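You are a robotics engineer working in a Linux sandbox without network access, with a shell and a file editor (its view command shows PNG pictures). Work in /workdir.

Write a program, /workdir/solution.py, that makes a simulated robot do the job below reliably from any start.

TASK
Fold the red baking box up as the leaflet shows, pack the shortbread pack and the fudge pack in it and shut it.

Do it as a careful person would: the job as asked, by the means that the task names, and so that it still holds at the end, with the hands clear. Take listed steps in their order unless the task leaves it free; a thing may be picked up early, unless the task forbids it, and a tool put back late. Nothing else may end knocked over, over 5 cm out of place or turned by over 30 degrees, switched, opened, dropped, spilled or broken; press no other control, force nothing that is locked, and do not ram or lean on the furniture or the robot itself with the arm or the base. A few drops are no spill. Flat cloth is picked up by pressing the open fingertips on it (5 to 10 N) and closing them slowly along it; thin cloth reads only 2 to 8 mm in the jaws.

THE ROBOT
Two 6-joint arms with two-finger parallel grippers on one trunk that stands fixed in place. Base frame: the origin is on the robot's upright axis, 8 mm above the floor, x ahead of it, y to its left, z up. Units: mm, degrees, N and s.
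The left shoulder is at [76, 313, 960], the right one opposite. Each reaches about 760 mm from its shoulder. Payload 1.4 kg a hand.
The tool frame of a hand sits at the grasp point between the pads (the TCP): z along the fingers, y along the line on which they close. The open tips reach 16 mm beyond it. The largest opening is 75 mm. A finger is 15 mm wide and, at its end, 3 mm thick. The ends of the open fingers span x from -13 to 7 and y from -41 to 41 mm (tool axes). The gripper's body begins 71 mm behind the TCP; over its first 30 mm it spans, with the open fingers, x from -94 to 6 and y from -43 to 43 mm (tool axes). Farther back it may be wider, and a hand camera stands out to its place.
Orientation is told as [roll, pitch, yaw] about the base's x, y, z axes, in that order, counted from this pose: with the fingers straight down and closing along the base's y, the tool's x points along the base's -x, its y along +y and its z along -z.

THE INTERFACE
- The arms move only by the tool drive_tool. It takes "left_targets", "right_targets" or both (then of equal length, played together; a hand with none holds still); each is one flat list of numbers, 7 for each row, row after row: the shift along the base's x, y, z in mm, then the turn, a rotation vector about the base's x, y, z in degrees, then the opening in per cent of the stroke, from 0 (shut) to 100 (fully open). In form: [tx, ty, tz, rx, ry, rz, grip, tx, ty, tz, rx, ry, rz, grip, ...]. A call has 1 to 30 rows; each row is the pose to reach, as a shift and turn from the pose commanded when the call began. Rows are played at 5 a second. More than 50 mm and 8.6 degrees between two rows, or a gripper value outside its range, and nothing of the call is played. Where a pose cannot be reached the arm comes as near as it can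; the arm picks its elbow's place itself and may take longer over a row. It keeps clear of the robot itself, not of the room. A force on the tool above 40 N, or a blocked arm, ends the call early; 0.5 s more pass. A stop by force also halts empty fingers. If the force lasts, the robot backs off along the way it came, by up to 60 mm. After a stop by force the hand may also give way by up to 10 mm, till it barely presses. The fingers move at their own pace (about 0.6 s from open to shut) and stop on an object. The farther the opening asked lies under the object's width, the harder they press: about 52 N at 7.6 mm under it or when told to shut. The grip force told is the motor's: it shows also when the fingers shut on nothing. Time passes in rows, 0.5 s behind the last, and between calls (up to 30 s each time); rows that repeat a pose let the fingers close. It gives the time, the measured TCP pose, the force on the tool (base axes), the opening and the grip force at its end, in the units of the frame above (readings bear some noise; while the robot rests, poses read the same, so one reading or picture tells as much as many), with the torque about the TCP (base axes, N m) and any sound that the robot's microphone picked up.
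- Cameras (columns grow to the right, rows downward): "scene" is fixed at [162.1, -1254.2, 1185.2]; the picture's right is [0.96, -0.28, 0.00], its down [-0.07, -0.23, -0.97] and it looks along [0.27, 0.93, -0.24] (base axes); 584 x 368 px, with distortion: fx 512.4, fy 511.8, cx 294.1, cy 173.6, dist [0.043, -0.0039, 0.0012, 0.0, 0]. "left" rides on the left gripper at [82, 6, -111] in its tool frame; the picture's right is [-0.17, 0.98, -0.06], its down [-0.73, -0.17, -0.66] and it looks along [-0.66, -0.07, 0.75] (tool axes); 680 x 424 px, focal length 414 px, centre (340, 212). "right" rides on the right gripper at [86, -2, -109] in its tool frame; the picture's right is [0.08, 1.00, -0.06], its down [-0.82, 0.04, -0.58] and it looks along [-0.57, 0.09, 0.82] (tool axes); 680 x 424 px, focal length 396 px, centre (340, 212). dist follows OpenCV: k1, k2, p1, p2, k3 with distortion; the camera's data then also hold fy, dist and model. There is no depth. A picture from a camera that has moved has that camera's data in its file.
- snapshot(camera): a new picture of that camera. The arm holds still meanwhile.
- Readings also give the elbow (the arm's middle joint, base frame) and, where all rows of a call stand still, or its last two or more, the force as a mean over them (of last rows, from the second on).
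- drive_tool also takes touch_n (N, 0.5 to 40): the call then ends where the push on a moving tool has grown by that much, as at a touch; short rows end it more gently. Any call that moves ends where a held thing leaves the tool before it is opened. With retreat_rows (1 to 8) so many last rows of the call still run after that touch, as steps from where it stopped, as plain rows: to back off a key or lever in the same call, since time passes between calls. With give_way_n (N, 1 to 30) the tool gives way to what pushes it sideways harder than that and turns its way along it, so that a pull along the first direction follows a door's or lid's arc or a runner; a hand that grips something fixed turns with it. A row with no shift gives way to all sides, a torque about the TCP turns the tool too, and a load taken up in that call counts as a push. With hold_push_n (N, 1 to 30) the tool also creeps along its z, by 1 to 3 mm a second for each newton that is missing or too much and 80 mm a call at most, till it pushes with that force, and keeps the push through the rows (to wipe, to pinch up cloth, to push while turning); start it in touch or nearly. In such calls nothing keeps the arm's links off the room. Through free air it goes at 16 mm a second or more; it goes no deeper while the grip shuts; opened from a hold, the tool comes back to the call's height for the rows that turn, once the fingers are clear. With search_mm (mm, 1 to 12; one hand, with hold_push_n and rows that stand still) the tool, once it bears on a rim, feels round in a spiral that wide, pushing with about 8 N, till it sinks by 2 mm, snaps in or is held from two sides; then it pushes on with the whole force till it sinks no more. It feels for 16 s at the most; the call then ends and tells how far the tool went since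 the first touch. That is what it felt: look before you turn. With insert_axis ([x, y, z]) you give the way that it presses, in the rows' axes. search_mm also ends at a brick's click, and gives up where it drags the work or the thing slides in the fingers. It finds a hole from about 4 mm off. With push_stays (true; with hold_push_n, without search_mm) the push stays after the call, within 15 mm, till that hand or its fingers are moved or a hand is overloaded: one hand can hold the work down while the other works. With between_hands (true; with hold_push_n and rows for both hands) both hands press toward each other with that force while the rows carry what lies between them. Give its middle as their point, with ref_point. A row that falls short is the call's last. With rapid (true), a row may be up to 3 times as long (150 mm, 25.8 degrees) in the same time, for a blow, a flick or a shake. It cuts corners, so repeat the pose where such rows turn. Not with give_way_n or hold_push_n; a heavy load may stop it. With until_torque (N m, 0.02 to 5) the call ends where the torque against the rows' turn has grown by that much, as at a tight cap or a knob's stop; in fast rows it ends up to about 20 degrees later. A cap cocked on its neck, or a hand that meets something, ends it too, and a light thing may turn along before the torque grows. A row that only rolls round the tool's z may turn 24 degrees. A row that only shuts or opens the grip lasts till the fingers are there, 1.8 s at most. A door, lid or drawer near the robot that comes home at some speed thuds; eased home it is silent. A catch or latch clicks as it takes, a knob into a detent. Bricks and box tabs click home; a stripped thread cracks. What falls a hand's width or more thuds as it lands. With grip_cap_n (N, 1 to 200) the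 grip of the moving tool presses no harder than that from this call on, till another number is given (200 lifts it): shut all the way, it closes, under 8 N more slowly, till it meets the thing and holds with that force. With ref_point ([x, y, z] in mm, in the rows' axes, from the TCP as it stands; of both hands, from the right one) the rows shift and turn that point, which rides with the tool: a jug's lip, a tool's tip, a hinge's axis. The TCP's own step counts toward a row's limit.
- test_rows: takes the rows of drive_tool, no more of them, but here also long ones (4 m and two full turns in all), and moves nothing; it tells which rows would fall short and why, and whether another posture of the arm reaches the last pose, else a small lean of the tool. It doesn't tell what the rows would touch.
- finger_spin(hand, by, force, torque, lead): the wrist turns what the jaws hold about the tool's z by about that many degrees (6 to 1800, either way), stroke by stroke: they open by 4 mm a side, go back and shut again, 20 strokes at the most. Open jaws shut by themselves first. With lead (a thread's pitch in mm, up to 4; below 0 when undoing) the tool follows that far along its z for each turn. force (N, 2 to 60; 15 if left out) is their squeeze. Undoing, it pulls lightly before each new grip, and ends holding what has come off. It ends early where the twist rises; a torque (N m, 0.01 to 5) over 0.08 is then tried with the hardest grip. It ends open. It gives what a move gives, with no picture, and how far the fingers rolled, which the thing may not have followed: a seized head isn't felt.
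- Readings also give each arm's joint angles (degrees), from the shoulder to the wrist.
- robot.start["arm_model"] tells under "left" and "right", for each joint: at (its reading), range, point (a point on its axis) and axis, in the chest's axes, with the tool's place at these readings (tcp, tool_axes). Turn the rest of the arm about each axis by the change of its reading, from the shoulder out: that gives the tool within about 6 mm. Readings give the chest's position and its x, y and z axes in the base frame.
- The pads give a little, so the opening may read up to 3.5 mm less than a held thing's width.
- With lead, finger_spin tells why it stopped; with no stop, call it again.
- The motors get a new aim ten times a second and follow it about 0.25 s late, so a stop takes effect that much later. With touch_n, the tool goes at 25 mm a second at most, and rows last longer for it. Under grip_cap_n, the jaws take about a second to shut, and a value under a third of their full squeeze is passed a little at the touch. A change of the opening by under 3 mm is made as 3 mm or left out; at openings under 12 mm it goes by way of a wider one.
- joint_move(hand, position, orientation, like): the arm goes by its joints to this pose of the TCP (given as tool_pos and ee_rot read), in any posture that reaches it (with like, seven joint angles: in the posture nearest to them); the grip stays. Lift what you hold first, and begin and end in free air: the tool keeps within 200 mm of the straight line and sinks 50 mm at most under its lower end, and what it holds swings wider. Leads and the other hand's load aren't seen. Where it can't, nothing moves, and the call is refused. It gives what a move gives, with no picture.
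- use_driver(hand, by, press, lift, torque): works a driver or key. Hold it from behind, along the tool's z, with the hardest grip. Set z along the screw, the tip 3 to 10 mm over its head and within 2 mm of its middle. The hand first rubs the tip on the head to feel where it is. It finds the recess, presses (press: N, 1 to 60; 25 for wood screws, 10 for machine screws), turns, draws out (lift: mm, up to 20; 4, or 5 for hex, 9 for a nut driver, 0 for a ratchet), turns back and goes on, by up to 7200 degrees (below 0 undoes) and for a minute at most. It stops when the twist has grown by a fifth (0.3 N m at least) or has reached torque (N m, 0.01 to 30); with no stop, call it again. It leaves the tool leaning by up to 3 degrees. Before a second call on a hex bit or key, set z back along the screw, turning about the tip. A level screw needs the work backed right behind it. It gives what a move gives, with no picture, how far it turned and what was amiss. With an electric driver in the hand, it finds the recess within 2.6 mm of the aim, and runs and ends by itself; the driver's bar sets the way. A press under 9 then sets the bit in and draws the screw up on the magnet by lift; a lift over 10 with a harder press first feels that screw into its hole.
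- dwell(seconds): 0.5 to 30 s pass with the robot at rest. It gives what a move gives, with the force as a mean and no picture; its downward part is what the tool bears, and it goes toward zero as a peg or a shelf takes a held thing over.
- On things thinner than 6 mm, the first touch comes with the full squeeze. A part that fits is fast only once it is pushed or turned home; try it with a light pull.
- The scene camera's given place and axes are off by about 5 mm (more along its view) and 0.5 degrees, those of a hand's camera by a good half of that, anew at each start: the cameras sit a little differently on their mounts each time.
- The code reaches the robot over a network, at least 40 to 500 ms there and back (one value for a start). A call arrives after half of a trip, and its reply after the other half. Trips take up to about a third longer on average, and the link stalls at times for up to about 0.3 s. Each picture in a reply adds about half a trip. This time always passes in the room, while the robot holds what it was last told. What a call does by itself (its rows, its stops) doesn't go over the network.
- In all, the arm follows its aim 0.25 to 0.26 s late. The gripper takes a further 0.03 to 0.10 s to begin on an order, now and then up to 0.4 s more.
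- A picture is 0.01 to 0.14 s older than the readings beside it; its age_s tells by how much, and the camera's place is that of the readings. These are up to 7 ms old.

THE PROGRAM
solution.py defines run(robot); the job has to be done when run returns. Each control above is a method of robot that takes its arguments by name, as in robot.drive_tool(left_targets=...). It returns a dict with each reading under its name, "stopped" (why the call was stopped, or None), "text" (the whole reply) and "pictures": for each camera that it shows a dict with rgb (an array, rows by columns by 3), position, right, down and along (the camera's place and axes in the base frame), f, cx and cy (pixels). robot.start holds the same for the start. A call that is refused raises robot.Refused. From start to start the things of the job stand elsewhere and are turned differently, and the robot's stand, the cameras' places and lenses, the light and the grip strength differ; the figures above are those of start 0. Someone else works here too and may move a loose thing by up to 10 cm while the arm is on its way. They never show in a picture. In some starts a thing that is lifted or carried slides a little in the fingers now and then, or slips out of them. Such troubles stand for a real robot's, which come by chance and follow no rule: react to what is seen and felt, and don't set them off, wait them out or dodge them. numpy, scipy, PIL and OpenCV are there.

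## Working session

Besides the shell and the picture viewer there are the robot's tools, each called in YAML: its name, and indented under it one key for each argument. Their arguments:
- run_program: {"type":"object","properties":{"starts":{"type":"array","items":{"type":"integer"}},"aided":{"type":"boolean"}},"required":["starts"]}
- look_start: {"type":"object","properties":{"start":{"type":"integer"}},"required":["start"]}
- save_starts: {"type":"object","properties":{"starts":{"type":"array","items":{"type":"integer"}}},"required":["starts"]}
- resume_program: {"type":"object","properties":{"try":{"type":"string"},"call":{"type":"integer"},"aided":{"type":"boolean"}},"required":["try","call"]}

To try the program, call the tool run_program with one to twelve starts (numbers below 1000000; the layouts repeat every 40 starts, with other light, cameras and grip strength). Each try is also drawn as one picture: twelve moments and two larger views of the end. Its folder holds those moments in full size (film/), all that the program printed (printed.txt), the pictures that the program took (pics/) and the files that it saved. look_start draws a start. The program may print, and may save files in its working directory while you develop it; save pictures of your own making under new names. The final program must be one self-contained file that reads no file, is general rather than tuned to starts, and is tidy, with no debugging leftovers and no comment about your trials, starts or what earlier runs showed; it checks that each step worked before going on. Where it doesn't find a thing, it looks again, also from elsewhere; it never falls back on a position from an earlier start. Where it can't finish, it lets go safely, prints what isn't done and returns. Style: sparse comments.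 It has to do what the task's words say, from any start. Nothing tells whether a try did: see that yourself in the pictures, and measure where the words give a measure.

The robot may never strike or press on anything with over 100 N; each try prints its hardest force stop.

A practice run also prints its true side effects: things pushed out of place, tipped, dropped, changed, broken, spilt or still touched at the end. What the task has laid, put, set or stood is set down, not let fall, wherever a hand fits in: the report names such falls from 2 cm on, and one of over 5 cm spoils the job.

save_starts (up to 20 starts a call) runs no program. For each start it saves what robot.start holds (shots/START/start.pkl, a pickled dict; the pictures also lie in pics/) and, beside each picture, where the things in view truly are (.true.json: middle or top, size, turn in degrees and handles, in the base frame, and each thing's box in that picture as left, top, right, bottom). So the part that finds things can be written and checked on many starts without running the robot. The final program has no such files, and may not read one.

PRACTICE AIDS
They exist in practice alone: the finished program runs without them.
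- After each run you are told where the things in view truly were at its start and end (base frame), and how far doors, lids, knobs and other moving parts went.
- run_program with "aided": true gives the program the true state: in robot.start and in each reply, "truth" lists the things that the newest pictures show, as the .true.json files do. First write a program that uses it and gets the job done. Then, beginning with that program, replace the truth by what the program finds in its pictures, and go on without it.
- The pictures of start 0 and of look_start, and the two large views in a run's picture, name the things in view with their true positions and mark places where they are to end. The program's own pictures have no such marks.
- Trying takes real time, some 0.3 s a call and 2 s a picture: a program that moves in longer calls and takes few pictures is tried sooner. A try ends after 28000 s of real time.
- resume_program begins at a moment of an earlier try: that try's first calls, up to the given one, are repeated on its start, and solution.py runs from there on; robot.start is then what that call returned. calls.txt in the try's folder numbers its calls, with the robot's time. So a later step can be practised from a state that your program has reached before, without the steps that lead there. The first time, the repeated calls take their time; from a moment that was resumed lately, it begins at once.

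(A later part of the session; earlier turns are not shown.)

```bash
cd /workdir && cat src/c_camera.py src/d_track.py
```

```text
# ---------------------------------------------------------------- cameras

class Camera:
    def __init__(self, pic, eye=None, axes=None):
        self.pic = pic
        self.eye = np.array(pic['position'], float) if eye is None else eye
        self.axes = np.column_stack([pic['right'], pic['down'], pic['along']]) if axes is None else axes
        self.focal = np.array([pic['f'], pic.get('fy') or pic['f']])
        self.centre = np.array([pic['cx'], pic['cy']])
        self.size = np.array(pic['rgb'].shape[1::-1])

    def corrected(self, error, pivot):
        R = rot(error[:3])
        return Camera(self.pic, R @ (self.eye - pivot) + pivot + error[3:], R @ self.axes)

    def distort(self, xy):
        if self.pic.get('dist') is None:
            return xy
        k1, k2, p1, p2, k3 = self.pic['dist']
        x, y = xy[..., 0], xy[..., 1]
        r = np.minimum(x * x + y * y, 1.2)
        return np.stack([x * k + 2 * p1 * x * y + p2 * (r + 2 * x * x), y * k + p1 * (r + 2 * y * y) + 2 * p2 * x * y], -1)

    def depth(self, points):
        return (points - self.eye) @ self.axes[:, 2]

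    def project(self, points):
        d = (points - self.eye) @ self.axes
        return self.distort(d[..., :2] / np.maximum(d[..., 2:], 1.)) * self.focal + self.centre

    def sees(self, points, border=4):
        uv = self.project(points)
        return (self.depth(points) > 40) & (uv > border).all(-1) & (uv < self.size - 1 - border).all(-1)

    def normals(self, points, along, outward):
        """Pixels of points on lines, and the lines' normals in the picture."""
        uv = self.project(points)
        n = unit((self.project(points + along) - uv)[:, ::-1] * [1, -1])
        return uv, n * np.where(((self.project(points + outward) - uv) * n).sum(1) < 0, -1, 1)[:, None]

    def top_view(self, image, grid):
        """The image's values at a grid of points, and where it shows them at a useful angle."""
        uv = self.project(grid).astype(np.float32)
        return cv2.remap(image, uv, None, cv2.INTER_LINEAR), self.sees(grid) & (unit(self.eye - grid)[..., 2] > .2)


def level_grid(middle, half, step):
    x, y = (np.arange(-round(h / step), round(h / step) + 1) * step for h in np.broadcast_to(half, 2))
    return np.stack(np.broadcast_arrays(x[:, None], y, 0.), -1) + middle


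def correlate(image, template):
    return cv2.matchTemplate(np.float32(image), np.float32(template), cv2.TM_CCORR)


def sample(image, uv, order=1):
    return ndimage.map_coordinates(image, [uv[..., 1], uv[..., 0]], order=order, mode='nearest')


def peaks(response, weight=1.):
    """For each row the place of its best peak, between samples, and its height."""
    k = (response * weight)[:, 1:-1].argmax(1) + 1
    a, b, c = (response[np.arange(len(k)), k + d] for d in (-1, 0, 1))
    return k + np.clip(.5 * (a - c) / np.minimum(a - 2 * b + c, -1e-9), -1, 1), b


FINGER_END = np.array([[-19.1, 0, 0], [-4.8, 0, 16], [6.1, 0, 15.7], [6.1, 2.7, 15.7], [6.1, 7.6, -12]])


def mount_error(pic, p, R, width):
    """Shift (tool axes) of a hand camera from its given place, told by where it sees the fingertips."""
    cam = Camera(pic)
    red = cv2.GaussianBlur(pic['rgb'][..., 0].astype(np.float32), (0, 0), .8)
    gy, gx = np.gradient(np.sqrt(red))
    shifts = np.mgrid[-35:36, -35:36].reshape(2, -1, 1).transpose(1, 2, 0)
    found = []
    for s in (1, -1):
        corners = (FINGER_END + [0, width / 2, 0]) * [1, s, 1] @ R.T + p
        marks = [(a + (b - a) * f, unit(b - a)) for a, b, n, inset in zip(corners, corners[1:], (10, 10, 4, 20), (.15, .15, .35, .15))
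                 for f in np.linspace(inset, 1 - inset, n)]
        points, along = map(np.array, zip(*marks))
        uv = cam.project(points)
        n = unit((cam.project(points + along) - uv)[:, ::-1] * [s, -s])
        contrast = sample(gx, uv + shifts, 0) * n[:, 0] + sample(gy, uv + shifts, 0) * n[:, 1]
        uv = uv + shifts[np.tanh(2 * contrast).sum(1).argmax()]
        profile = sample(red, uv[:, None] + n[:, None] * np.arange(-3, 3.1, .5)[:, None], 3)
        found.append((points, uv + n * (peaks(np.gradient(profile, axis=1))[0] / 2 - 3)[:, None], n))
    points, seen, n = map(np.vstack, zip(*found))
    fit = least_squares(lambda d: np.r_[2 * ((cam.project(points - R @ d) - seen) * n).sum(1), d / 3], np.zeros(3), loss='soft_l1')
    return fit.x, np.percentile(abs(fit.fun), 75) / 2


class View:
    """A picture prepared for finding the red card."""

    def __init__(self, name, cam, q=None, load=0.):
        self.name, self.cam, self.q, self.load = name, cam, q, load
        rgb = cv2.GaussianBlur(cam.pic['rgb'].astype(np.float32), (0, 0), .7)
        self.light = np.log(rgb + 8)
        self.tone = self.light[..., 0] - self.light[..., 1]
        self.red = rgb[..., 0] - 1.35 * rgb[..., 1]
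        grey = (self.tone < .3) & (self.light[..., 1] - self.light[..., 2] < .3) & (self.tone > -.15) & (rgb.max(2) < 135)
        self.dark = cv2.morphologyEx(grey.astype(np.uint8), cv2.MORPH_OPEN, np.ones((9, 9), np.uint8))
        self.hidden = cv2.dilate(self.dark, np.ones((13, 13), np.uint8))
        wood = np.median(np.r_[self.tone[(self.hidden == 0) & (self.tone < .6)], .3])
        self.card = np.clip((self.tone - np.clip(wood + .26, .45, .65)) / .1, -1, 1) * (self.hidden == 0)

    def open_edges(self, cam, box):
        """The edge samples, their places and normals in the picture, and which of them can be seen."""
        points, out, face = box.edges(cam.eye)
        uv, n = cam.normals(points, np.cross(face, out), out)
        ok = cam.sees(points) & (box.first_hit(cam.eye, points - out) > .995) & (sample(self.hidden, uv, 0) == 0)
        return points, face, uv, n, ok

    def rims(self, cam, box):
        """The samples at which a red face should border on something that is not red."""
        points, face, uv, n, ok = self.open_edges(cam, box)
        pixel = cam.depth(points)[:, None] / cam.focal[0]
        beside = points + n @ cam.axes[:, :2].T * pixel * 3
        cut_width = ((cam.project(points - 2 * HALF_CARD * face) - uv) * n).sum(1)
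        ok &= (unit(cam.eye - points) * face).sum(1) > .12
        ok &= np.isinf(box.first_hit(cam.eye, beside)) | (EDGE_CUT & (cut_width > 1.5) & (panel_at(EDGE_POINT + 4 * EDGE_NORMAL) < 0))
        return np.flatnonzero(ok), points[ok], uv[ok], n[ok]

    def search(self, uv, n, reach):
        steps = np.arange(-reach - 1, reach + 1.1, .5)
        profile = sample(self.red, uv[:, None] + n[:, None] * steps[:, None])
        fall = -ndimage.gaussian_filter1d(profile, 1.2 if reach < 8 else 3, axis=1, order=1, mode='nearest')
        k, height = peaks(fall, np.exp(-.5 * (steps / reach) ** 2))
        return steps[0] + k / 2, height > 2

    def steps(self, uv, n):
        """From -0.5 where the picture is even across these lines to 0.5 where it has a clear step."""
        across = uv[:, None] + n[:, None] * np.arange(-2., 2.1)[:, None]
        profiles = np.stack([sample(self.light[..., c], across) for c in (0, 1)])
        return np.tanh(abs(profiles[..., 2:] - profiles[..., :-2]).max((0, 2)) / .1) - .5


# ---------------------------------------------------------------- what is where

TIP = np.array([.6, 0, 16])
PLACE, TILT, YAW = np.arange(3), np.arange(3, 5), 5
ANGLE = {name: 6 + i for i, name in enumerate(CREASES)}
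ERRORS = {'scene': np.arange(20, 26), 'left': np.arange(26, 53), 'right': np.arange(53, 80)}
# Of an arm: joint offsets, bending per N m, turn and shift of its foot, turn of its camera, the local rest.
ARM_MEAN = np.r_[np.zeros(6), .03, .03, .05, .55, .85, .5, 0, -.8, 0, np.zeros(12)]
ARM_SPREAD = np.r_[.8, 1, .8, 3.5, 2, 2.5, .01, .03, .04, .3, .4, .3, .3, .4, .3, 12, 5, 3, .35, .35, .35, .15, .15, .15, .8, .8, .8]


def weight_torques(hand, q):
    _, R, axes, at = forward(hand, q)
    masses = ((1, 1.3, (at[1] + at[2]) / 2), (2, .9, (at[2] + at[3]) / 2), (3, .45, at[4] + axes[4] * 50 * SIDE[hand]),
              (4, .35, at[4] + R[:, 2] * 10), (5, .75, at[4] + R[:, 2] * 75))
    return np.array([sum(np.cross(c - at[j], -.00981 * m * Z) @ axes[j] for link, m, c in masses if link >= j) for j in range(6)])


def twist(axes, points, pivot):
    """Turn and shift at the pivot for a degree about each axis."""
    return np.vstack([axes.T, np.radians(np.cross(axes, pivot - points)).T])


class Tracker:
    """A Kalman filter over the box's pose, its creases and the errors of the arms and cameras."""

    def __init__(self):
        self.x = np.r_[np.zeros(26), ARM_MEAN, ARM_MEAN]
        self.P = np.diag(np.r_[20, 20, 12, .1, .1, 4, np.full(14, .3), .5, .5, .5, 6, 6, 6, ARM_SPREAD, ARM_SPREAD] ** 2)
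        self.posture = {}

    @property
    def box(self):
        return Box(self.x[PLACE], rot([*self.x[TILT], 0]) @ spin(2, self.x[YAW]), {name: self.x[i] for name, i in ANGLE.items()})

    def doubt(self, index):
        return np.sqrt(self.P[index, index])

    def expect(self, name, angle, spread):
        i = ANGLE[name]
        self.P[i] = self.P[:, i] = 0
        self.x[i], self.P[i, i] = angle, spread ** 2

    def unsettle(self, shift, turn, creases=0.):
        for i, spread in ((0, shift), (1, shift), (YAW, turn), *((i, creases * (abs(self.x[i]) > 5) + .1) for i in ANGLE.values())):
            self.P[i, i] += spread ** 2

    def true_pose(self, hand, q, load=0.):
        """Where the point between the fingertips truly is at these readings, and how that depends on the arm's errors."""
        e, foot = self.x[ERRORS[hand]], shoulder(hand)
        torque = weight_torques(hand, q) + load
        p, R, axes, points = forward(hand, q + e[:6] + e[6:12] * torque)
        tip = p + R @ TIP
        joints = twist(axes, points, tip)
        slope = np.hstack([joints, joints * torque, twist(np.eye(3), foot, tip), np.eye(6)[:, 3:], twist(R.T, tip, tip), np.eye(6)])
        return rot(e[12:15]) @ (tip - foot) + foot + e[15:18] + e[24:], rot(e[12:15] + e[21:24]) @ R, slope

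    def joints_for(self, hand, tip, R):
        """The readings at which the unloaded hand truly has this pose, and their margin."""
        e, foot = self.x[ERRORS[hand]], shoulder(hand)
        R = rot(-e[12:15] - e[21:24]) @ R
        q, margin = inverse(hand, rot(-e[12:15]) @ (tip - foot - e[15:18] - e[24:]) + foot - R @ TIP, R)
        read = q - e[:6]
        read = read - e[6:12] * weight_torques(hand, read)
        return read, min(np.minimum(read - LOW, HIGH - read).min(), margin if q[2] < LOW[2] else np.inf)

    def camera(self, view):
        if view.name == 'scene':
            error = self.x[ERRORS['scene']]
            return view.cam.corrected(error, view.cam.eye), view.cam.eye, np.eye(6)
        p, R, _, _ = forward(view.name, view.q)
        tip, true_R, slope = self.true_pose(view.name, view.q, view.load)
        turn = rotvec(true_R @ rot(self.x[ERRORS[view.name]][18:21]) @ R.T)
        return view.cam.corrected(np.r_[turn, tip - p - R @ TIP], p + R @ TIP), tip, slope

    def moved(self, hand, q):
        """The local part of an arm's error fades as the arm leaves the posture in which it was seen."""
        keep = np.exp(-np.linalg.norm(q - self.posture.get(hand, q)) / 40)
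        local = ERRORS[hand][21:]
        self.x[local] *= keep
        self.P[local] *= keep
        self.P[:, local] *= keep
        self.P[local, local] += (1.02 - keep ** 2) * ARM_SPREAD[21:] ** 2
        self.posture[hand] = q

    def edge_equations(self, view, reach, guess=None):
        """How the edges in the view move with the state, and how far off they are found, or lie on a guessed box."""
        box = self.box
        cam, pivot, slope = self.camera(view)
        index, points, uv, n = view.rims(cam, guess or box)
        pull = np.stack([((cam.project(points + e) - uv) * n).sum(1) * 10 for e in .1 * np.eye(3)], 1)
        A = np.zeros((len(index), len(self.x)))
        A[:, :6] = np.hstack([pull, np.radians(np.cross(points - (guess or box).origin, pull))])
        A[:, ERRORS[view.name]] = -np.hstack([np.radians(np.cross(points - pivot, pull)), pull]) @ slope
        if guess:
            return A, A[:, :6] @ [*(guess.origin - box.origin), 0, 0, wrap(guess.yaw - box.yaw)], np.ones(len(index), bool)
        for k, name in enumerate(CREASES):
            middle, _, axis = box.crease(name)
            A[:, ANGLE[name]] = HANGS[EDGE_PANEL[index], k] * np.radians(np.cross(points - middle, pull) @ axis)
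        return (A, *view.search(uv, n, reach))

    def fit(self, view, guess=None):
        """Fits the box's edges to a picture; gives how many were found, how many were expected, and the surprise."""
        prior, trust = self.x.copy(), np.linalg.inv(self.P)
        for reach in (20, 28, 20) * bool(guess) + (14, 10, 7, 5, 4, 3, 3):
            A, miss, found = self.edge_equations(view, reach / (2 if view.name == 'scene' and reach > 6 else 1), guess)
            scale = max(.6, reach / 5)
            weight = found / (1 + (not guess) * (miss / scale) ** 2) / (2.5 * scale) ** 2
            information = trust + A.T @ (A * weight[:, None])
            self.x, guess = self.x + np.linalg.solve(information, A.T @ (weight * miss) + trust @ (prior - self.x)), None
        self.P = np.linalg.inv(information)
        return (found & (abs(miss) < 1.5)).sum(), len(miss), (self.x - prior) @ trust @ (self.x - prior)

    def match(self, views, reach, turns, inertia=0.):
        """The box at the place within reach, and the turn, at which it covers the most red and the least else."""
        box, step, half = self.box, 4., 420
        shifts = level_grid(0, reach, step)
        score = -inertia * np.hypot(np.linalg.norm(shifts, axis=2), 3 * turns[:, None, None])
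        for view in views:
            cam = self.camera(view)[0]
            red = np.prod(cam.top_view(view.card, level_grid(box.origin, half + reach, step)), 0)
            score += [correlate(red, box.placed(*box.origin[:2], box.yaw + turn).shadow(cam.eye, half, step)) for turn in turns]
        k, i, j = np.unravel_index(score.argmax(), score.shape)
        return box.placed(*(box.origin + shifts[i, j])[:2], box.yaw + turns[k])

    def follow(self, view):
        """Takes in a picture, in which the box may have moved; gives the count of its edges found, 0 if it does not fit."""
        x, P = self.x, self.P
        guess = self.match([view], 128, np.arange(-24, 25, 3), .5)
        best = (0, 0, x, P)
        for start, slack in ((None, 0), (guess, 0), (guess, 1)):
            self.x, self.P = x.copy(), P.copy()
            self.unsettle(40 * slack, 8 * slack)
            found, expected, surprise = self.fit(view, start)
            merit = found - .3 * (expected - found) - surprise / 2 - 15 * slack
            if found > max(20, .5 * expected) and merit > best[0]:
                best = (merit, found, self.x, self.P)
        _, found, self.x, self.P = best
        return found

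    def gauge(self, view, name, angles):
        """The one of these angles of a crease at which its panels fit the picture best."""
        box, cam = self.box, self.camera(view)[0]
        own = HANGS[EDGE_PANEL, CREASES.index(name)] & EDGE_CUT
        red = np.prod(cam.top_view(view.card, level_grid(box.origin, 420, 3.)), 0)
        scores = []
        for angle in angles:
            trial = box.folded({name: angle})
            _, _, uv, n, ok = view.open_edges(cam, trial)
            scores.append(view.steps(uv[ok & own], n[ok & own]).sum() + (red * trial.shadow(cam.eye, 420, 3.)).sum() / 25)
        return angles[np.argmax(scores)]
```

```bash
cd /workdir && cat src/e_arms.py src/f_room.py src/g_things.py
```

```text
# ---------------------------------------------------------------- moving the arms

STIFFNESS = np.radians([75., 80, 80, 10, 10, 10])
FRICTION = np.array([.25, .75, .55, .45, .35, .4])
STROKE = 75.


class Unfinished(Exception):
    pass


class Aim:
    """A true hand pose, given by a fingertip (finger +1 or -1) or the point between them, and the force it exerts there."""

    def __init__(self, point, R, width, finger=0, force=(0, 0, 0), tighter=0.):
        self.point, self.R, self.width, self.finger, self.tighter = np.array(point, float), R, width, finger, tighter
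        self.force = np.array(force, float)
        self.tip = self.point - R[:, 1] * finger * width / 2

    def but(self, shift=(0, 0, 0), **changes):
        return Aim(**{'point': self.point + shift, 'R': self.R, 'width': self.width, 'finger': self.finger,
                      'force': self.force, 'tighter': self.tighter, **changes})

    def toward(self, other, f):
        def mix(a, b):
            return a + (b - a) * f
        return Aim(mix(self.point, other.point), rot(f * rotvec(other.R @ self.R.T)) @ self.R,
                   mix(self.width, other.width), mix(self.finger, other.finger), mix(self.force, other.force), mix(self.tighter, other.tighter))


class Arm:
    def __init__(self, hand, tracker, readings):
        self.hand, self.tracker = hand, tracker
        self.read(readings)
        self.order, self.grip = self.q.copy(), self.width
        self.lead, self.extra = np.zeros(6), np.zeros(6)
        self.aim = None

    def read(self, readings):
        self.p, self.R = np.array(readings[self.hand + '_tool_pos'], float), from_rpy(readings[self.hand + '_ee_rot'])
        self.q = inverse(self.hand, self.p, self.R)[0]
        self.width, self.squeeze = readings[self.hand + '_width'], readings[self.hand + '_grasp_force']

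    @property
    def load(self):
        """The torques that the surroundings put on the joints, told by how far these give."""
        return STIFFNESS * (self.q + self.lead - self.order)

    def now(self, finger=0):
        tip, R, _ = self.tracker.true_pose(self.hand, self.q, self.load)
        return Aim(tip + R[:, 1] * finger * self.width / 2, R, self.width, finger)

    def levers(self, q, aim):
        p, R, axes, points = forward(self.hand, q)
        return np.cross(axes, p + R @ TIP + aim.point - aim.tip - points) / 1000

    def force(self, finger=0):
        """The force that the fingertip exerts."""
        doubt = STIFFNESS * FRICTION
        return np.linalg.lstsq(self.levers(self.q, self.now(finger)) / doubt[:, None], -self.load / doubt, rcond=None)[0]

    def give(self, q, aim):
        bending = self.tracker.x[ERRORS[self.hand]][6:12]
        return self.levers(q, aim) @ aim.force * (1 / STIFFNESS + bending)

    def orders(self, aims):
        """Joint orders that make up for the joints' softness and friction along these aims."""
        q, rows = self.tracker.joints_for(self.hand, self.now().tip, self.now().R)[0], []
        for aim in aims:
            before, q = q, self.tracker.joints_for(self.hand, aim.tip, aim.R)[0]
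            self.lead = np.clip(self.lead + 15 * (q - before), -FRICTION, FRICTION)
            rows.append((q + self.give(q, aim) + self.lead + self.extra, aim.width - aim.tighter))
        self.aim = aims[-1]
        return rows


class Rig:
    """The robot, moved and seen in true coordinates."""

    def __init__(self, robot):
        self.robot, self.tracker = robot, Tracker()
        self.arms = {hand: Arm(hand, self.tracker, robot.start) for hand in HANDS}
        self.mount = dict.fromkeys(HANDS, np.zeros(3))
        self.sounds = []

    def view(self, name, pic=None):
        cam = Camera(pic or self.robot.snapshot(camera=name)['pictures'][name])
        if name == 'scene':
            return View(name, cam)
        arm = self.arms[name]
        cam.eye = cam.eye + arm.R @ self.mount[name]
        self.tracker.moved(name, arm.q)
        return View(name, cam, arm.q, arm.load)

    def play(self, orders, **options):
        """Plays rows of (joint order, opening) for one hand or both; False if the robot cut them short."""
        rows = {hand: [(self.arms[hand].order, self.arms[hand].grip)] for hand in orders}
        for step in zip(*orders.values()):
            step = [(np.clip(q, LOW + .5, HIGH - .5), width) for q, width in step]
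            poses = [(forward(hand, rows[hand][-1][0]), forward(hand, q)) for hand, (q, _) in zip(orders, step)]
            n = int(max(max(np.linalg.norm(b[0] - a[0]) / 46, np.linalg.norm(rotvec(b[1] @ a[1].T)) / 7.6) for a, b in poses)) + 1
            for hand, (q, width) in zip(orders, step):
                before = rows[hand][-1][0]
                rows[hand] += [(before + (q - before) * (k + 1) / n, width) for k in range(n)]
        done, count = 1, len(rows[hand])
        while done < count:
            begin = {hand: forward(hand, self.arms[hand].order) for hand in orders}
            targets, turned, first = {hand + '_targets': [] for hand in orders}, 0, done
            while done < min(count, first + 30) and turned < 80:
                for hand, (p0, R0, _, _) in begin.items():
                    arm = self.arms[hand]
                    arm.order, arm.grip = rows[hand][done]
                    p, R, _, _ = forward(hand, arm.order)
                    turn = rotvec(R @ R0.T)
                    turned = max(turned, np.linalg.norm(turn))
                    targets[hand + '_targets'] += map(float, (*(p - p0), *turn, np.clip(100 * arm.grip / STROKE, 0, 100)))
                done += 1
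            reply = self.heard(self.robot.drive_tool(**targets, **options))
            if reply['stopped'] or any('out of reach' in key for key in reply):
                for hand in orders:
                    self.arms[hand].order, self.arms[hand].aim = self.arms[hand].q.copy(), None
                    self.arms[hand].extra = np.zeros(6)
                return False
        return True

    def heard(self, reply):
        for arm in self.arms.values():
            arm.read(reply)
        self.sounds += [str(value) for key, value in reply.items() if 'sound' in key and value]
        return reply

    def move(self, hand, *aims, step=12., **options):
        """Straight lines through the aims, step mm a row."""
        arm = self.arms[hand]
        path = [arm.aim or arm.now().but(width=arm.grip)]
        for aim in aims:
            last = path[-1]
            n = int(max(np.linalg.norm(aim.tip - last.tip) / step, np.linalg.norm(rotvec(aim.R @ last.R.T)) / min(7.5, step),
                        np.linalg.norm(aim.force - last.force) / 6)) + 1
            path += [last.toward(aim, (k + 1) / n) for k in range(n)]
        return self.play({hand: arm.orders(path[1:])}, **options)

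    def settle(self, hand, tolerance=1., tries=3, limit=4.):
        """Corrects the order till the hand is at its aim, with at most limit newtons more."""
        arm = self.arms[hand]
        for _ in range(tries):
            aim, now = arm.aim, arm.now(arm.aim.finger)
            if np.linalg.norm(now.point - aim.point) < tolerance:
                return True
            q, at = (self.tracker.joints_for(hand, pose.tip, pose.R)[0] for pose in (aim, now))
            lead = np.clip(arm.lead + 15 * (q - at), -FRICTION, FRICTION)
            bound = FRICTION + limit * np.linalg.norm(arm.levers(q, aim), axis=1) / STIFFNESS
            arm.extra = np.clip(arm.order + q - at + lead - arm.lead - (q + arm.give(q, aim) + lead), -bound, bound)
            if not self.play({hand: arm.orders([aim])}):
                return False
        return np.linalg.norm(arm.now(arm.aim.finger).point - arm.aim.point) < tolerance

    def travel(self, aims):
        """Moves one hand or both through free air by their joints."""
        ends = {hand: self.tracker.joints_for(hand, aim.tip, aim.R)[0] for hand, aim in aims.items()}
        n = int(max(abs((q - self.arms[hand].q) / [5, 5, 6, 7, 7, 7]).max() for hand, q in ends.items())) + 1
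        orders = {}
        for hand, q in ends.items():
            arm = self.arms[hand]
            arm.lead, arm.extra, arm.aim = np.clip(15 * (q - arm.q), -FRICTION, FRICTION), np.zeros(6), aims[hand]
            orders[hand] = [(arm.q + (q - arm.q) * f + arm.lead, arm.aim.width) for f in (*np.linspace(0, 1 - .3 / n, n + 1)[1:], 1)]
        return self.play(orders)


# ---------------------------------------------------------------- room for the hands

# Balls that fill a hand: place in tool axes from the fingertips, radius, and the finger that they ride on.
BALLS = np.array([(x, y, -91, 16, 0) for x in (-80, -56, -32, -8) for y in (-36, -12, 12, 36)]
                 + [(-44, 0, -121, 32, 0), (-44, 0, -156, 32, 0), (-44, 0, -191, 38, 0), (90, 0, -134, 18, 0), (40, 0, -131, 10, 0)]
                 + [(x, s * y, z, r, s) for s in (1, -1) for x, y, z, r in (
                     (0, 1, -5, 5), (-5, 3, -18, 8), (-5, 4, -36, 10), (-22, 4, -36, 10), (-6, 8, -62, 13), (-35, 8, -58, 13), (-65, 10, -72, 13))])
RADII = np.r_[BALLS[:, 3], [38] * 4]


def hand_balls(hand, aim):
    q, _ = inverse(hand, aim.tip - aim.R @ TIP, aim.R)
    _, _, _, joints = forward(hand, q)
    forearm = np.linspace(joints[3], joints[2], 5)[:4]
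    return np.vstack([(BALLS[:, :3] + np.outer(BALLS[:, 4], Y) * aim.width / 2) @ aim.R.T + aim.tip, forearm])


def gap_to_block(balls, middle, R, half):
    beyond = abs((balls - middle) @ R) - half
    return (np.linalg.norm(np.maximum(beyond, 0), axis=1) + np.minimum(beyond.max(1), 0) - RADII).min()


def gap_to_trunk(balls):
    return min(gap_to_block(balls, [0, 0, 880], np.eye(3), [145, 420, 40]), gap_to_block(balls, [0, 0, 700], np.eye(3), [70, 70, 900]))


def gap_between(balls, others):
    return (np.linalg.norm(balls[:, None] - others, axis=2) - RADII[:, None] - RADII).min()


# ---------------------------------------------------------------- finding the blank, the table's edge and the packs

PACKS = ('shortbread', 'fudge')
PACK_HALF = np.array([67.5, 26, 10])


def find_blank(tracker, views):
    """Sets the tracker on the flat blank; False if the views do not show it."""
    tracker.x[PLACE] = 440, 0, 742
    rough = tracker.match(views, 360, np.arange(0, 360, 5))
    x, P, best = tracker.x, tracker.P, (150, tracker.x, tracker.P)
    for place, yaw in ((rough.origin, rough.yaw), (rough.at(0, 150), rough.yaw + 180)):
        tracker.x, tracker.P = x.copy(), P.copy()
        tracker.x[PLACE], tracker.x[YAW] = place, yaw
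        found = sum(tracker.follow(view) for view in views)
        if found > best[0]:
            best = (found, tracker.x, tracker.P)
    _, tracker.x, tracker.P = best
    return tracker.x is not x


def pack_pattern(kind, yaw, step):
    """The redness of a pack's top and of the table round it, and where this pattern counts."""
    along, across, _ = np.moveaxis(abs(level_grid(0, 84, step) @ spin(2, yaw)), -1, 0)

    def within(length, width):
        return np.clip(np.minimum(length - along, width - across) / step + .5, 0, 1)
    top = within(*PACK_HALF[:2])
    pattern = .6 * top - .75 * within(55.5, 16.5) if kind == 'shortbread' else -.8 * top + .65 * within(52.5, 26)
    return pattern, within(*PACK_HALF[:2] + 6)


def match_pack(kind, view, cam, middle, reach, step, yaws):
    """The best fit of a pack's top within reach of middle, on its level: likeness, place and yaw."""
    grid = level_grid(middle, np.add(reach, 84), step)
    tone, shown = cam.top_view(view.tone, grid)
    shown = shown & (cam.top_view(view.dark, grid)[0] == 0)
    tone, best, n = tone * shown, (0., middle, 0.), round(84 / step)
    for yaw in yaws:
        pattern, mask = pack_pattern(kind, yaw, step)
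        count = np.maximum(correlate(shown, mask), 1)
        t, tt, p, pp, tp = (correlate(a, b * mask) / count for a, b in ((tone, 1), (tone ** 2, 1), (shown, pattern), (shown, pattern ** 2), (tone, pattern)))
        own = np.average((pattern - np.average(pattern, weights=mask)) ** 2, weights=mask)
        likeness = (tp - t * p) / np.sqrt((abs(tt - t * t) + .004) * np.maximum(pp - p * p, own)) * np.minimum(1, 1.6 * count / mask.sum())
        i, j = np.unravel_index(likeness.argmax(), likeness.shape)
        if likeness[i, j] > best[0]:
            best = (likeness[i, j], grid[i + n, j + n], yaw)
    return best


def find_pack(kind, view, cam, middle, reach):
    _, place, yaw = match_pack(kind, view, cam, middle, reach, 4., np.arange(0, 180, 7.5))
    return match_pack(kind, view, cam, place, 7, 1., yaw + np.arange(-6, 6.1))
```

```bash
cd /workdir/dev && cat xp.py
```

```text
class R_(Dev,Rig):
    def look(s,h,wide=False):
        v=s.view(h); s.inject(); t=s.tracker; T=s.robot.now.get('box')
        if T:
            for i,val,sp in ((0,T['centre'][0],.4),(1,T['centre'][1],.4),(YAW,t.x[YAW]+(T['yaw']-t.x[YAW]+90)%180-90,.35)):
                t.P[i]=t.P[:,i]=0; t.x[i]=val; t.P[i,i]=sp**2
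        k=t.update([v],(60,60,40,30,20,12,8,6,4,3,3) if wide else (16,12,8,6,4,3,3)); s.log[-1]['post']=t.x.copy()
        if k<.8: print('look',h,'#%d'%(len(s.log)-1),'%.2f'%k)
    def margin(s,h,*aims): return min(s.tracker.joints_for(h,a.tip,a.R)[1] for a in aims)
    def mv(s,h,tag,*aims,**k):
        ok=s.move(h,*aims,**k); s.show(h,tag); return ok
    def park(s,h):
        a=s.arms[h].now(); s.move(h,a.but(shift=Z*max(0,s.tracker.box.origin[2]+110-a.point[2])),step=25)
        s.travel({h:Aim([s.tracker.box.origin[0]-20,330*SIDE[h],900],DOWN@spin(2,45*SIDE[h]),75)})
def pick(g,h,pt,Rs): return max(Rs,key=lambda R:g.tracker.joints_for(h,pt,R)[1])
def tool(blade,lean=(0,0,0)):
    """blade: horizontal direction of the blade; lean: degrees and direction in which the top leans"""
    return rot(np.cross(Z,lean))@np.column_stack([-unit(blade),np.cross(Z,unit(blade)),-Z])
def hold(g,h,xy,R,press=22,z=90):
    A=lambda z,f=0:Aim(g.tracker.box.at(*xy,z),R,0,force=-f*Z)
    g.travel({h:A(z).but(width=75)}); g.look(h,True)
    g.move(h,A(z),A(15)); g.move(h,A(1.5),A(1.5,3),step=4); g.mv(h,'hold',A(1.5,press))
def pinch(g,h,name,L,along=0,cap=10,press=23,lean=12,s=0,r=-1.9):
    c,u,ax=g.tracker.box.crease(name); sg=np.sign((shoulder(h)-c)@ax); f=np.sign(tool(-ax*sg)[:,1]@u); arm=g.arms[h]
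    def B(roll,w,bb,dz=0,press=0,push=0,grip=None):
        c,u,ax=g.tracker.box.crease(name); d=ax*sg
        return Aim(c+along*d-u*bb+Z*(1.5+dz+5.5*sin(lean)),rot(ax*roll)@tool(-d,d*lean),w,-f,-press*Z-push*u,w-grip if grip else 0)
    def st(tag):
        c,u,ax=g.tracker.box.crease(name); A_,B_=arm.now(-f).point-c,arm.now(f).point-c
        print('  ',tag,'A %.1f z%.1f B %.1f z%.1f roll %.1f'%(-A_@u,A_[2],B_@u,B_[2],atan2((B_-A_)[2],(B_-A_)@u)),fv([arm.force(-f)@u,arm.force(-f)[2]],'%.1f'),'w%.1f/%.0f'%(arm.width,arm.squeeze),g.robot.angles().get(name)); return -A_@u,atan2((B_-A_)[2],(B_-A_)@u),A_@ax*sg
    W=74; b0=W-L*cos(s)-4
    g.travel({h:B(r,W,b0,80)}); g.look(h,True)
    g.move(h,B(r,W,b0,10)); g.look(h); g.move(h,B(r,W,b0,5)); g.settle(h); st('hover')
    g.move(h,B(r,W,b0),B(r,W,b0,0,4),B(r,W,b0,0,press,4),step=6); arm.extra*=0; bb,ro,along=st('press')
    g.move(h,B(r,W,bb,0,press,4)); bb,ro,along=st('anchor'); dr=np.clip(r-ro,-1.5,1.5)
    g.move(h,B(r+dr,W,bb,0,press,4)); st('fix')
    wn=bb+L*cos(s); w=bb*cos(27)+L*cos(100-27)+1.5
    g.move(h,*[B(r+dr,wn,bb,0,press,4,wn-5)]*3,grip_cap_n=cap,step=30); st('close')
    S=lambda roll,grip:B(roll+dr,np.hypot(bb+L*cos(max(s,1.8*roll)),L*sin(max(0,1.8*roll))),bb,0,press,4.5,grip)
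    g.move(h,S(r-1.5,wn-5)); st('dip')
    g.move(h,S(r,wn-5),S(8,wn-9),S(27,w),step=5); st('roll')
    g.mv(h,'up',B(27,W,bb,0,press/2),B(27,W,bb,12),B(0,W,b0,12),grip_cap_n=200)
def flatten(g,h,name,L,along=0,lean=12,top=148,M=195,press=24,again=False):
    c,u,ax=g.tracker.box.crease(name); sg=np.sign((shoulder(h)-c)@ax); d=ax*sg; R=tool(-d,d*lean); f=np.sign(R[:,1]@u); r=L-9
    P=lambda o,z,F=(0,0,0):Aim(c+along*d+u*o+Z*z,R,60,f,F)
    def A(a,F): return P(L*cos(a)+1.5,L*sin(a)-9,-F*u+.2*F*Z*cos(a)) if a<90 else P(r*cos(a)+1.5*sin(a),r*sin(a)-4*cos(a),F*(-u*sin(a)+Z*cos(a)))
    g.mv(h,'a60',A(25,0),A(35,2),A(55,M/L),A(65,M/L),step=6); g.settle(h,3,1); g.show(h)
    g.mv(h,'a100',A(80,M/L),A(90,M/r),A(100,M/r),step=6); g.settle(h,3,2); g.show(h)
    g.mv(h,'over',*[A(a,M/r) for a in (120,135)],step=4)
    g.mv(h,'flat',*([A(top,0).but(force=-5*u-press*Z)] if top<150 else [A(155,M/r),A(top,M/r),A(top,press)]),step=4); g.arms[h].extra*=0
    g.mv(h,'free',*[A(160,3)]*(top>150),A(135,2.5),P(0,L-8),P(20,L-8),P(20,L+25))
    if g.shown.get(name,90)<70: raise SystemExit
def ear(g,h,s,e,lean=38,z=12,w=9):
    b=g.tracker.box; d=e*b.R[:,1]; u=b.R[:,0]*s; R=tool(-d,d*lean); f=-np.sign(R[:,1]@u)
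    A=lambda x,y,z,w,roll=0,F=(0,0),k=1:Aim(g.tracker.box.at(s*x,e*y,z),rot(np.cross(Z,u)*roll)@R,w,f*k,b.R@[s*F[0],e*F[1],0])
    g.travel({h:A(50,126,80,75)}); g.look(h)
    g.move(h,A(120,128,60,0,5),A(116,128,z,0,12))
    g.mv(h,'in1',A(91,128,z,0,18,(-.5,0)),A(72,125,z,0,18,(-1.3,0)),step=5)
    g.mv(h,'in2',A(56,115,z,0,18,(-1,-.5)),A(48,99,z,0,18,(-.3,-1)),step=5)
    g.mv(h,'in3',A(48,101,z+6,20),A(48,101,z+6,66),A(49,80,z+6,66,0,(0,-1)),A(58,61,z+6,56,0,(.5,-1)),step=6)
    g.mv(h,'squeeze',A(88.5,56,z+6,26,k=-1),A(88.5,56,z+6,w,k=-1),A(88.5,56,z+6,w,k=-1),step=4)
    g.mv(h,'open',A(88.5,56,z+6,75,k=-1),step=6)
    g.mv(h,'free',A(100,56,z+6,75,k=-1),A(100,50,80,75,k=-1))
def drag(g,h,goal):
    a=g.arms[h].aim; d=np.r_[goal-g.tracker.box.origin[:2],0]; p=g.arms[h].now().point+d
    for k in range(3):
        d=(p-g.arms[h].now().point)*[1,1,0]
        if np.linalg.norm(d)<4: break
        g.mv(h,'drag',g.arms[h].aim.but(shift=d,force=a.force+5*unit(d)),step=6)
    g.mv(h,'hold',g.arms[h].now().but(R=a.R,width=0,force=-22*Z,shift=-2*Z))
def front(g,h,x=0,cap=25):
    b=g.tracker.box; v=b.R[:,1]; bl=b.R[:,0]*np.sign(b.R[0,0]); f=np.sign(tool(bl)[:,1]@v)
    A=lambda y,z,roll,w=0,F=(0,0):Aim(g.tracker.box.at(x,y,z),tool(bl,-v*roll),w,f,v*F[0]+Z*F[1])
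    g.move(h,A(-207,30,42)); g.move(h,A(-207,4,42),A(-205,.5,42,0,(0,-2)),A(-176,.5,42,0,(2,-1)),step=5)
    up=lambda a,r=78:A(-91.6-r*cos(a)-3*sin(a),r*sin(a),42-a*.2,0,(2*sin(a)+.5*cos(a),2.6*cos(a)))
    g.mv(h,'up30',up(10,80),up(20),up(30),step=8)
    g.mv(h,'up60',up(45),up(60),step=8)
    g.mv(h,'up95',up(75),up(99,82),step=8)
    def over(a,r=34,F=5): return A(-89+r*sin(a)-3*cos(a),48+r*cos(a),22,max(0,r*sin(a)+16-3*cos(a)),(F*cos(a+15),-F*sin(a+15)))
    g.mv(h,'o45',over(30),over(45),step=5)
    g.mv(h,'o75',over(60),over(75),step=5)
    g.mv(h,'o105',over(90),over(105),step=5)
    if g.shown.get('rim',50)+g.shown.get('inner',50)<80: raise SystemExit
    g.mv(h,'o135',over(120),over(135).but(R=tool(bl,-v*10),width=34),step=5); g.view(h)
    g.mv(h,'down',A(-66,20,0,29,(-1,-5)),step=4)
    g.mv(h,'pre',A(-72,18,0,19,(0,-4)),A(-72,18,0,19,(0,-4)),step=30,grip_cap_n=15)
    g.mv(h,'low',A(-66,8,0,28,(0,-4)),step=4); g.keep()
    for cap in (20,30,40,200):
        g.mv(h,'click%d'%cap,A(-85,8,0,0),A(-85,8,0,0),A(-85,8,0,0),step=30,grip_cap_n=cap)
        if g.arms[h].width<12: break
    g.view(h)
    g.mv(h,'open',A(-70,16,0,36),A(-70,70,0,36),grip_cap_n=200); print(g.sounds)
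def seat(g,h):
    b=g.tracker.box; v=b.R[:,1]; A=lambda z,F=0:Aim(g.tracker.box.at(0,-87,z),tool(v),0,force=-F*Z)
    g.travel({h:A(90).but(width=75)}); g.look(h); g.move(h,A(80),A(58)); g.move(h,A(50),A(50,3),step=4)
    for F in (12,20,28): g.mv(h,'seat%d'%F,A(50,F))
    g.mv(h,'off',A(50),A(80))
def raise_back(g,h,x=0):
    b=g.tracker.box; v=-b.R[:,1]; bl=b.R[:,0]*np.sign(b.R[0,0]); f=np.sign(tool(bl)[:,1]@v)
    A=lambda y,z,roll,w=0,F=(0,0):Aim(g.tracker.box.at(x,y,z),tool(bl,-v*roll),w,f,v*F[0]+Z*F[1])
    g.move(h,A(368,30,42)); g.move(h,A(368,4,42),A(366,.5,42,0,(0,-2)),A(335,.5,42,0,(2,-1)),step=5)
    up=lambda a,r=232:A(91.6+r*cos(a)+3*sin(a),r*sin(a),42,0,(.8*sin(a),.9*cos(a)))
    g.mv(h,'up30',up(5,238),up(15),up(30))
    g.mv(h,'up90',up(45),up(60),up(75),up(90),step=16)
    g.mv(h,'up103',up(103)); g.view('scene')
    g.mv(h,'rest',up(85),up(70),up(55),up(42),up(42,290),step=20)
    dn=lambda a,r=200,F=.8:A(91.6+r*cos(a),r*sin(a)+1.5,a*.3,0,(-F*sin(a),-F*cos(a)))
    g.mv(h,'lay',dn(58,285,0),dn(58,F=0),dn(45),dn(30),dn(15),dn(0),dn(0,F=10),step=16)
def close(g,F,K):
    b=g.tracker.box; v=-b.R[:,1]; bl=b.R[:,0]*np.sign(b.R[0,0]); f=np.sign(tool(bl)[:,1]@v); h=K
    A=lambda y,z,roll,w=0,F=(0,0):Aim(g.tracker.box.at(0,y,z),tool(bl,-v*roll),w,f,v*F[0]+Z*F[1])
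    g.travel({h:A(370,130,42,75)})
    g.move(h,A(360,8,50))
    up=lambda a,r=195:A(91.6+r*cos(a)+3*sin(a),r*sin(a),50-a/10,0,(a/100*sin(a),a/100*cos(a)))
    g.mv(h,'under',up(2,212)); g.view('scene')
    g.mv(h,'up30',up(10,205),up(20),up(30))
    if g.shown.get('back',0)<26 and 'dry' not in __import__('sys').argv[0]: raise SystemExit
    g.mv(h,'up90',up(45),up(60),up(75),up(90),step=16)
    ov=lambda a,r=148,F=1.2:A(91.6-r*sin(a)+3*cos(a),48+r*cos(a)+1.5*sin(a),41-a*.2,0,(F*cos(a),-F*sin(a)))
    g.mv(h,'l30',ov(15),ov(30)); g.mv(h,'l45',ov(45),step=6); g.mv(h,'l60',ov(60),step=6); g.keep()
    tuck(g,F,K)
def tuck(g,F,K):
    b=g.tracker.box; v=-b.R[:,1]; bl=b.R[:,0]*np.sign(b.R[0,0]); f=np.sign(tool(bl)[:,1]@v); h=K
    A=lambda y,z,roll,w=0,F=(0,0):Aim(g.tracker.box.at(0,y,z),tool(bl,-v*roll),w,f,v*F[0]+Z*F[1])
    ov=lambda a,r=148,F=1.2:A(91.6-r*sin(a)+3*cos(a),48+r*cos(a)+1.5*sin(a),41-a*.15,0,(F*cos(a),-F*sin(a)))
    a=g.arms[F].aim; a=a.but(finger=np.sign(a.R[:,1]@v))
    def ang():
        p=b.R.T@(g.arms[h].now(f).point-b.origin); return atan2(91.6-p[1],p[2]-48)+1
    g.mv(h,'l66',ov(67),step=6); g.view(F)
    for k in range(6):
        g.mv(F,'tuck',a.but(width=14),a.but(width=14)); g.mv(h,'push',ov(ang()+1,F=7),step=4); g.view(F); g.mv(F,'shut',a.but(width=2),a.but(width=2)); g.show(h,'%.1f'%ang())
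        if ang()>80 or g.arms[F].now().point[2]<b.origin[2]+44: break
    if g.shown.get('flap',90)<80: raise SystemExit
    g.move(F,a); g.mv(h,'l90',ov(90,F=4),step=4); g.view(F)
    for P in (10,): g.mv(h,'P%d'%P,ov(90,F=P))
    g.mv(h,'off',ov(90),ov(70,F=0)); g.view(F); g.robot.dwell(seconds=10); g.show(h); g.keep()
def lift(g,h,fl=93):
    b=g.tracker.box; bl=b.R[:,0]*np.sign(b.R[0,0])
    def A(a,w,d=22,F=0):
        k=b.folded({'back':a,'lid':0,'flap':fl}); return Aim(k.at(0,312.5+d,0,'flap'),tool(bl,-b.R[:,1]*(a+fl-95)),w,0,F*Z)
    g.travel({h:A(0,75,100)}); g.look(h); g.move(h,A(0,40,60),A(0,40)); g.mv(h,'grip',*[A(0,0)]*6,grip_cap_n=8)
    g.mv(h,'lift',A(10,0,F=.5),A(20,0,F=.5),A(35,0,F=.5)); g.mv(h,'down',A(15,0)); g.mv(h,'open',A(15,50),A(15,50,70),grip_cap_n=200)
def unbend(g,h,to):
    b=g.tracker.box; bl=b.R[:,0]*np.sign(b.R[0,0]); u=b.R[:,1]
    A=lambda a,F=0,r=32:Aim(b.at(0,312.5+r*cos(a)-4*sin(a),r*sin(a)+1.5),tool(bl,-u*10),0,0,F*(u*sin(a)-Z*cos(a)))
    g.move(h,A(110).but(shift=50*Z),A(110))
    for t in to:
        g.mv(h,'un%d'%t,*[A(a,3) for a in range(90,t-1,-15)],step=6); g.mv(h,'rest',A(60),A(90),A(110))
        if g.shown.get('flap',0)<68: break
    g.move(h,A(110).but(shift=50*Z))
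def tuck2(g,F,K,f0=54,first=True):
    b=g.tracker.box; v=-b.R[:,1]; bl=b.R[:,0]*np.sign(b.R[0,0]); f=np.sign(tool(bl)[:,1]@v)
    A=lambda y,z,roll,w=0,F=(0,0),k=1:Aim(b.at(0,y,z),tool(bl,-v*roll),w,f*k,v*F[0]+Z*F[1])
    def ov(a,r,roll,M=180,w=0,k=1,up=0): return A(91.6-r*sin(a)+3*cos(a),48+r*cos(a)+1.5*sin(a)+up,roll,w,(M/r*cos(a),-M/r*sin(a)),k)
    if first:
        a=g.arms[F].aim; g.move(F,a.but(force=0*Z),a.but(force=0*Z,shift=20*Z+50*v))
        g.mv(K,'l69',ov(69,105,40),step=8)
        g.move(F,A(-140,130,-20,74),ov(70,141,-20,0,74,-1,40)); g.view(F); g.mv(F,'land',ov(70,141,-20,90,74,-1),step=6)
        g.move(K,ov(55,100,40,0),A(125,70,20),A(112,20,5),A(106,8,5)); g.mv(K,'stop',A(106,-1.5,5),A(106,-1.5,5,0,(2,-16)),step=4); g.show(F); g.keep()
    def T(lid,flap,d,push,down,e=45):
        k=b.folded({'back':88,'lid':lid,'flap':flap}); p=k.at(0,312.5+d,-1.5,'flap'); r=k.at(0,312.5-e,-1.5,'lid')
        return Aim(r,tool(bl,v*atan2((r-p)[2],(p-r)@v)),np.linalg.norm(r-p),-f,-v*push-Z*down)
    def st(): print('   front',fv(b.R.T@(g.arms[F].now(f).point-b.origin)))
    g.mv(F,'t40',T(72,40,28,0,1.2),step=5)
    g.mv(F,'t80',T(72,60,28,0,1.2),T(72,80,28,1.5,1.5),step=5); st()
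    g.mv(F,'t108',T(72,95,28,2.5,1.5),T(72,108,28,3,1.5),step=5); st(); g.settle(F,2.5,3); g.show(F); st(); g.view(F)
    if g.shown.get('flap',100)<92: raise SystemExit
    g.mv(F,'in',T(82,108,28,3,2),step=4); st(); g.view(F); g.arms[F].extra*=0
    g.mv(F,'rel',T(84,95,18,1,3),T(86,80,6,0,4),step=4); st()
    g.mv(F,'down',ov(90,128,8,500,45,-1),step=4)
    g.mv(F,'home',ov(90,128,8,1500,45,-1),step=6)
    g.mv(F,'off',ov(90,128,8,0,45,-1),ov(90,150,-10,0,75,-1,90)); g.view(F)
    g.move(K,A(106,-1.5,5),A(116,10,15),A(170,110,20)); g.robot.dwell(seconds=30); g.show(F); g.view('scene'); g.keep()
```

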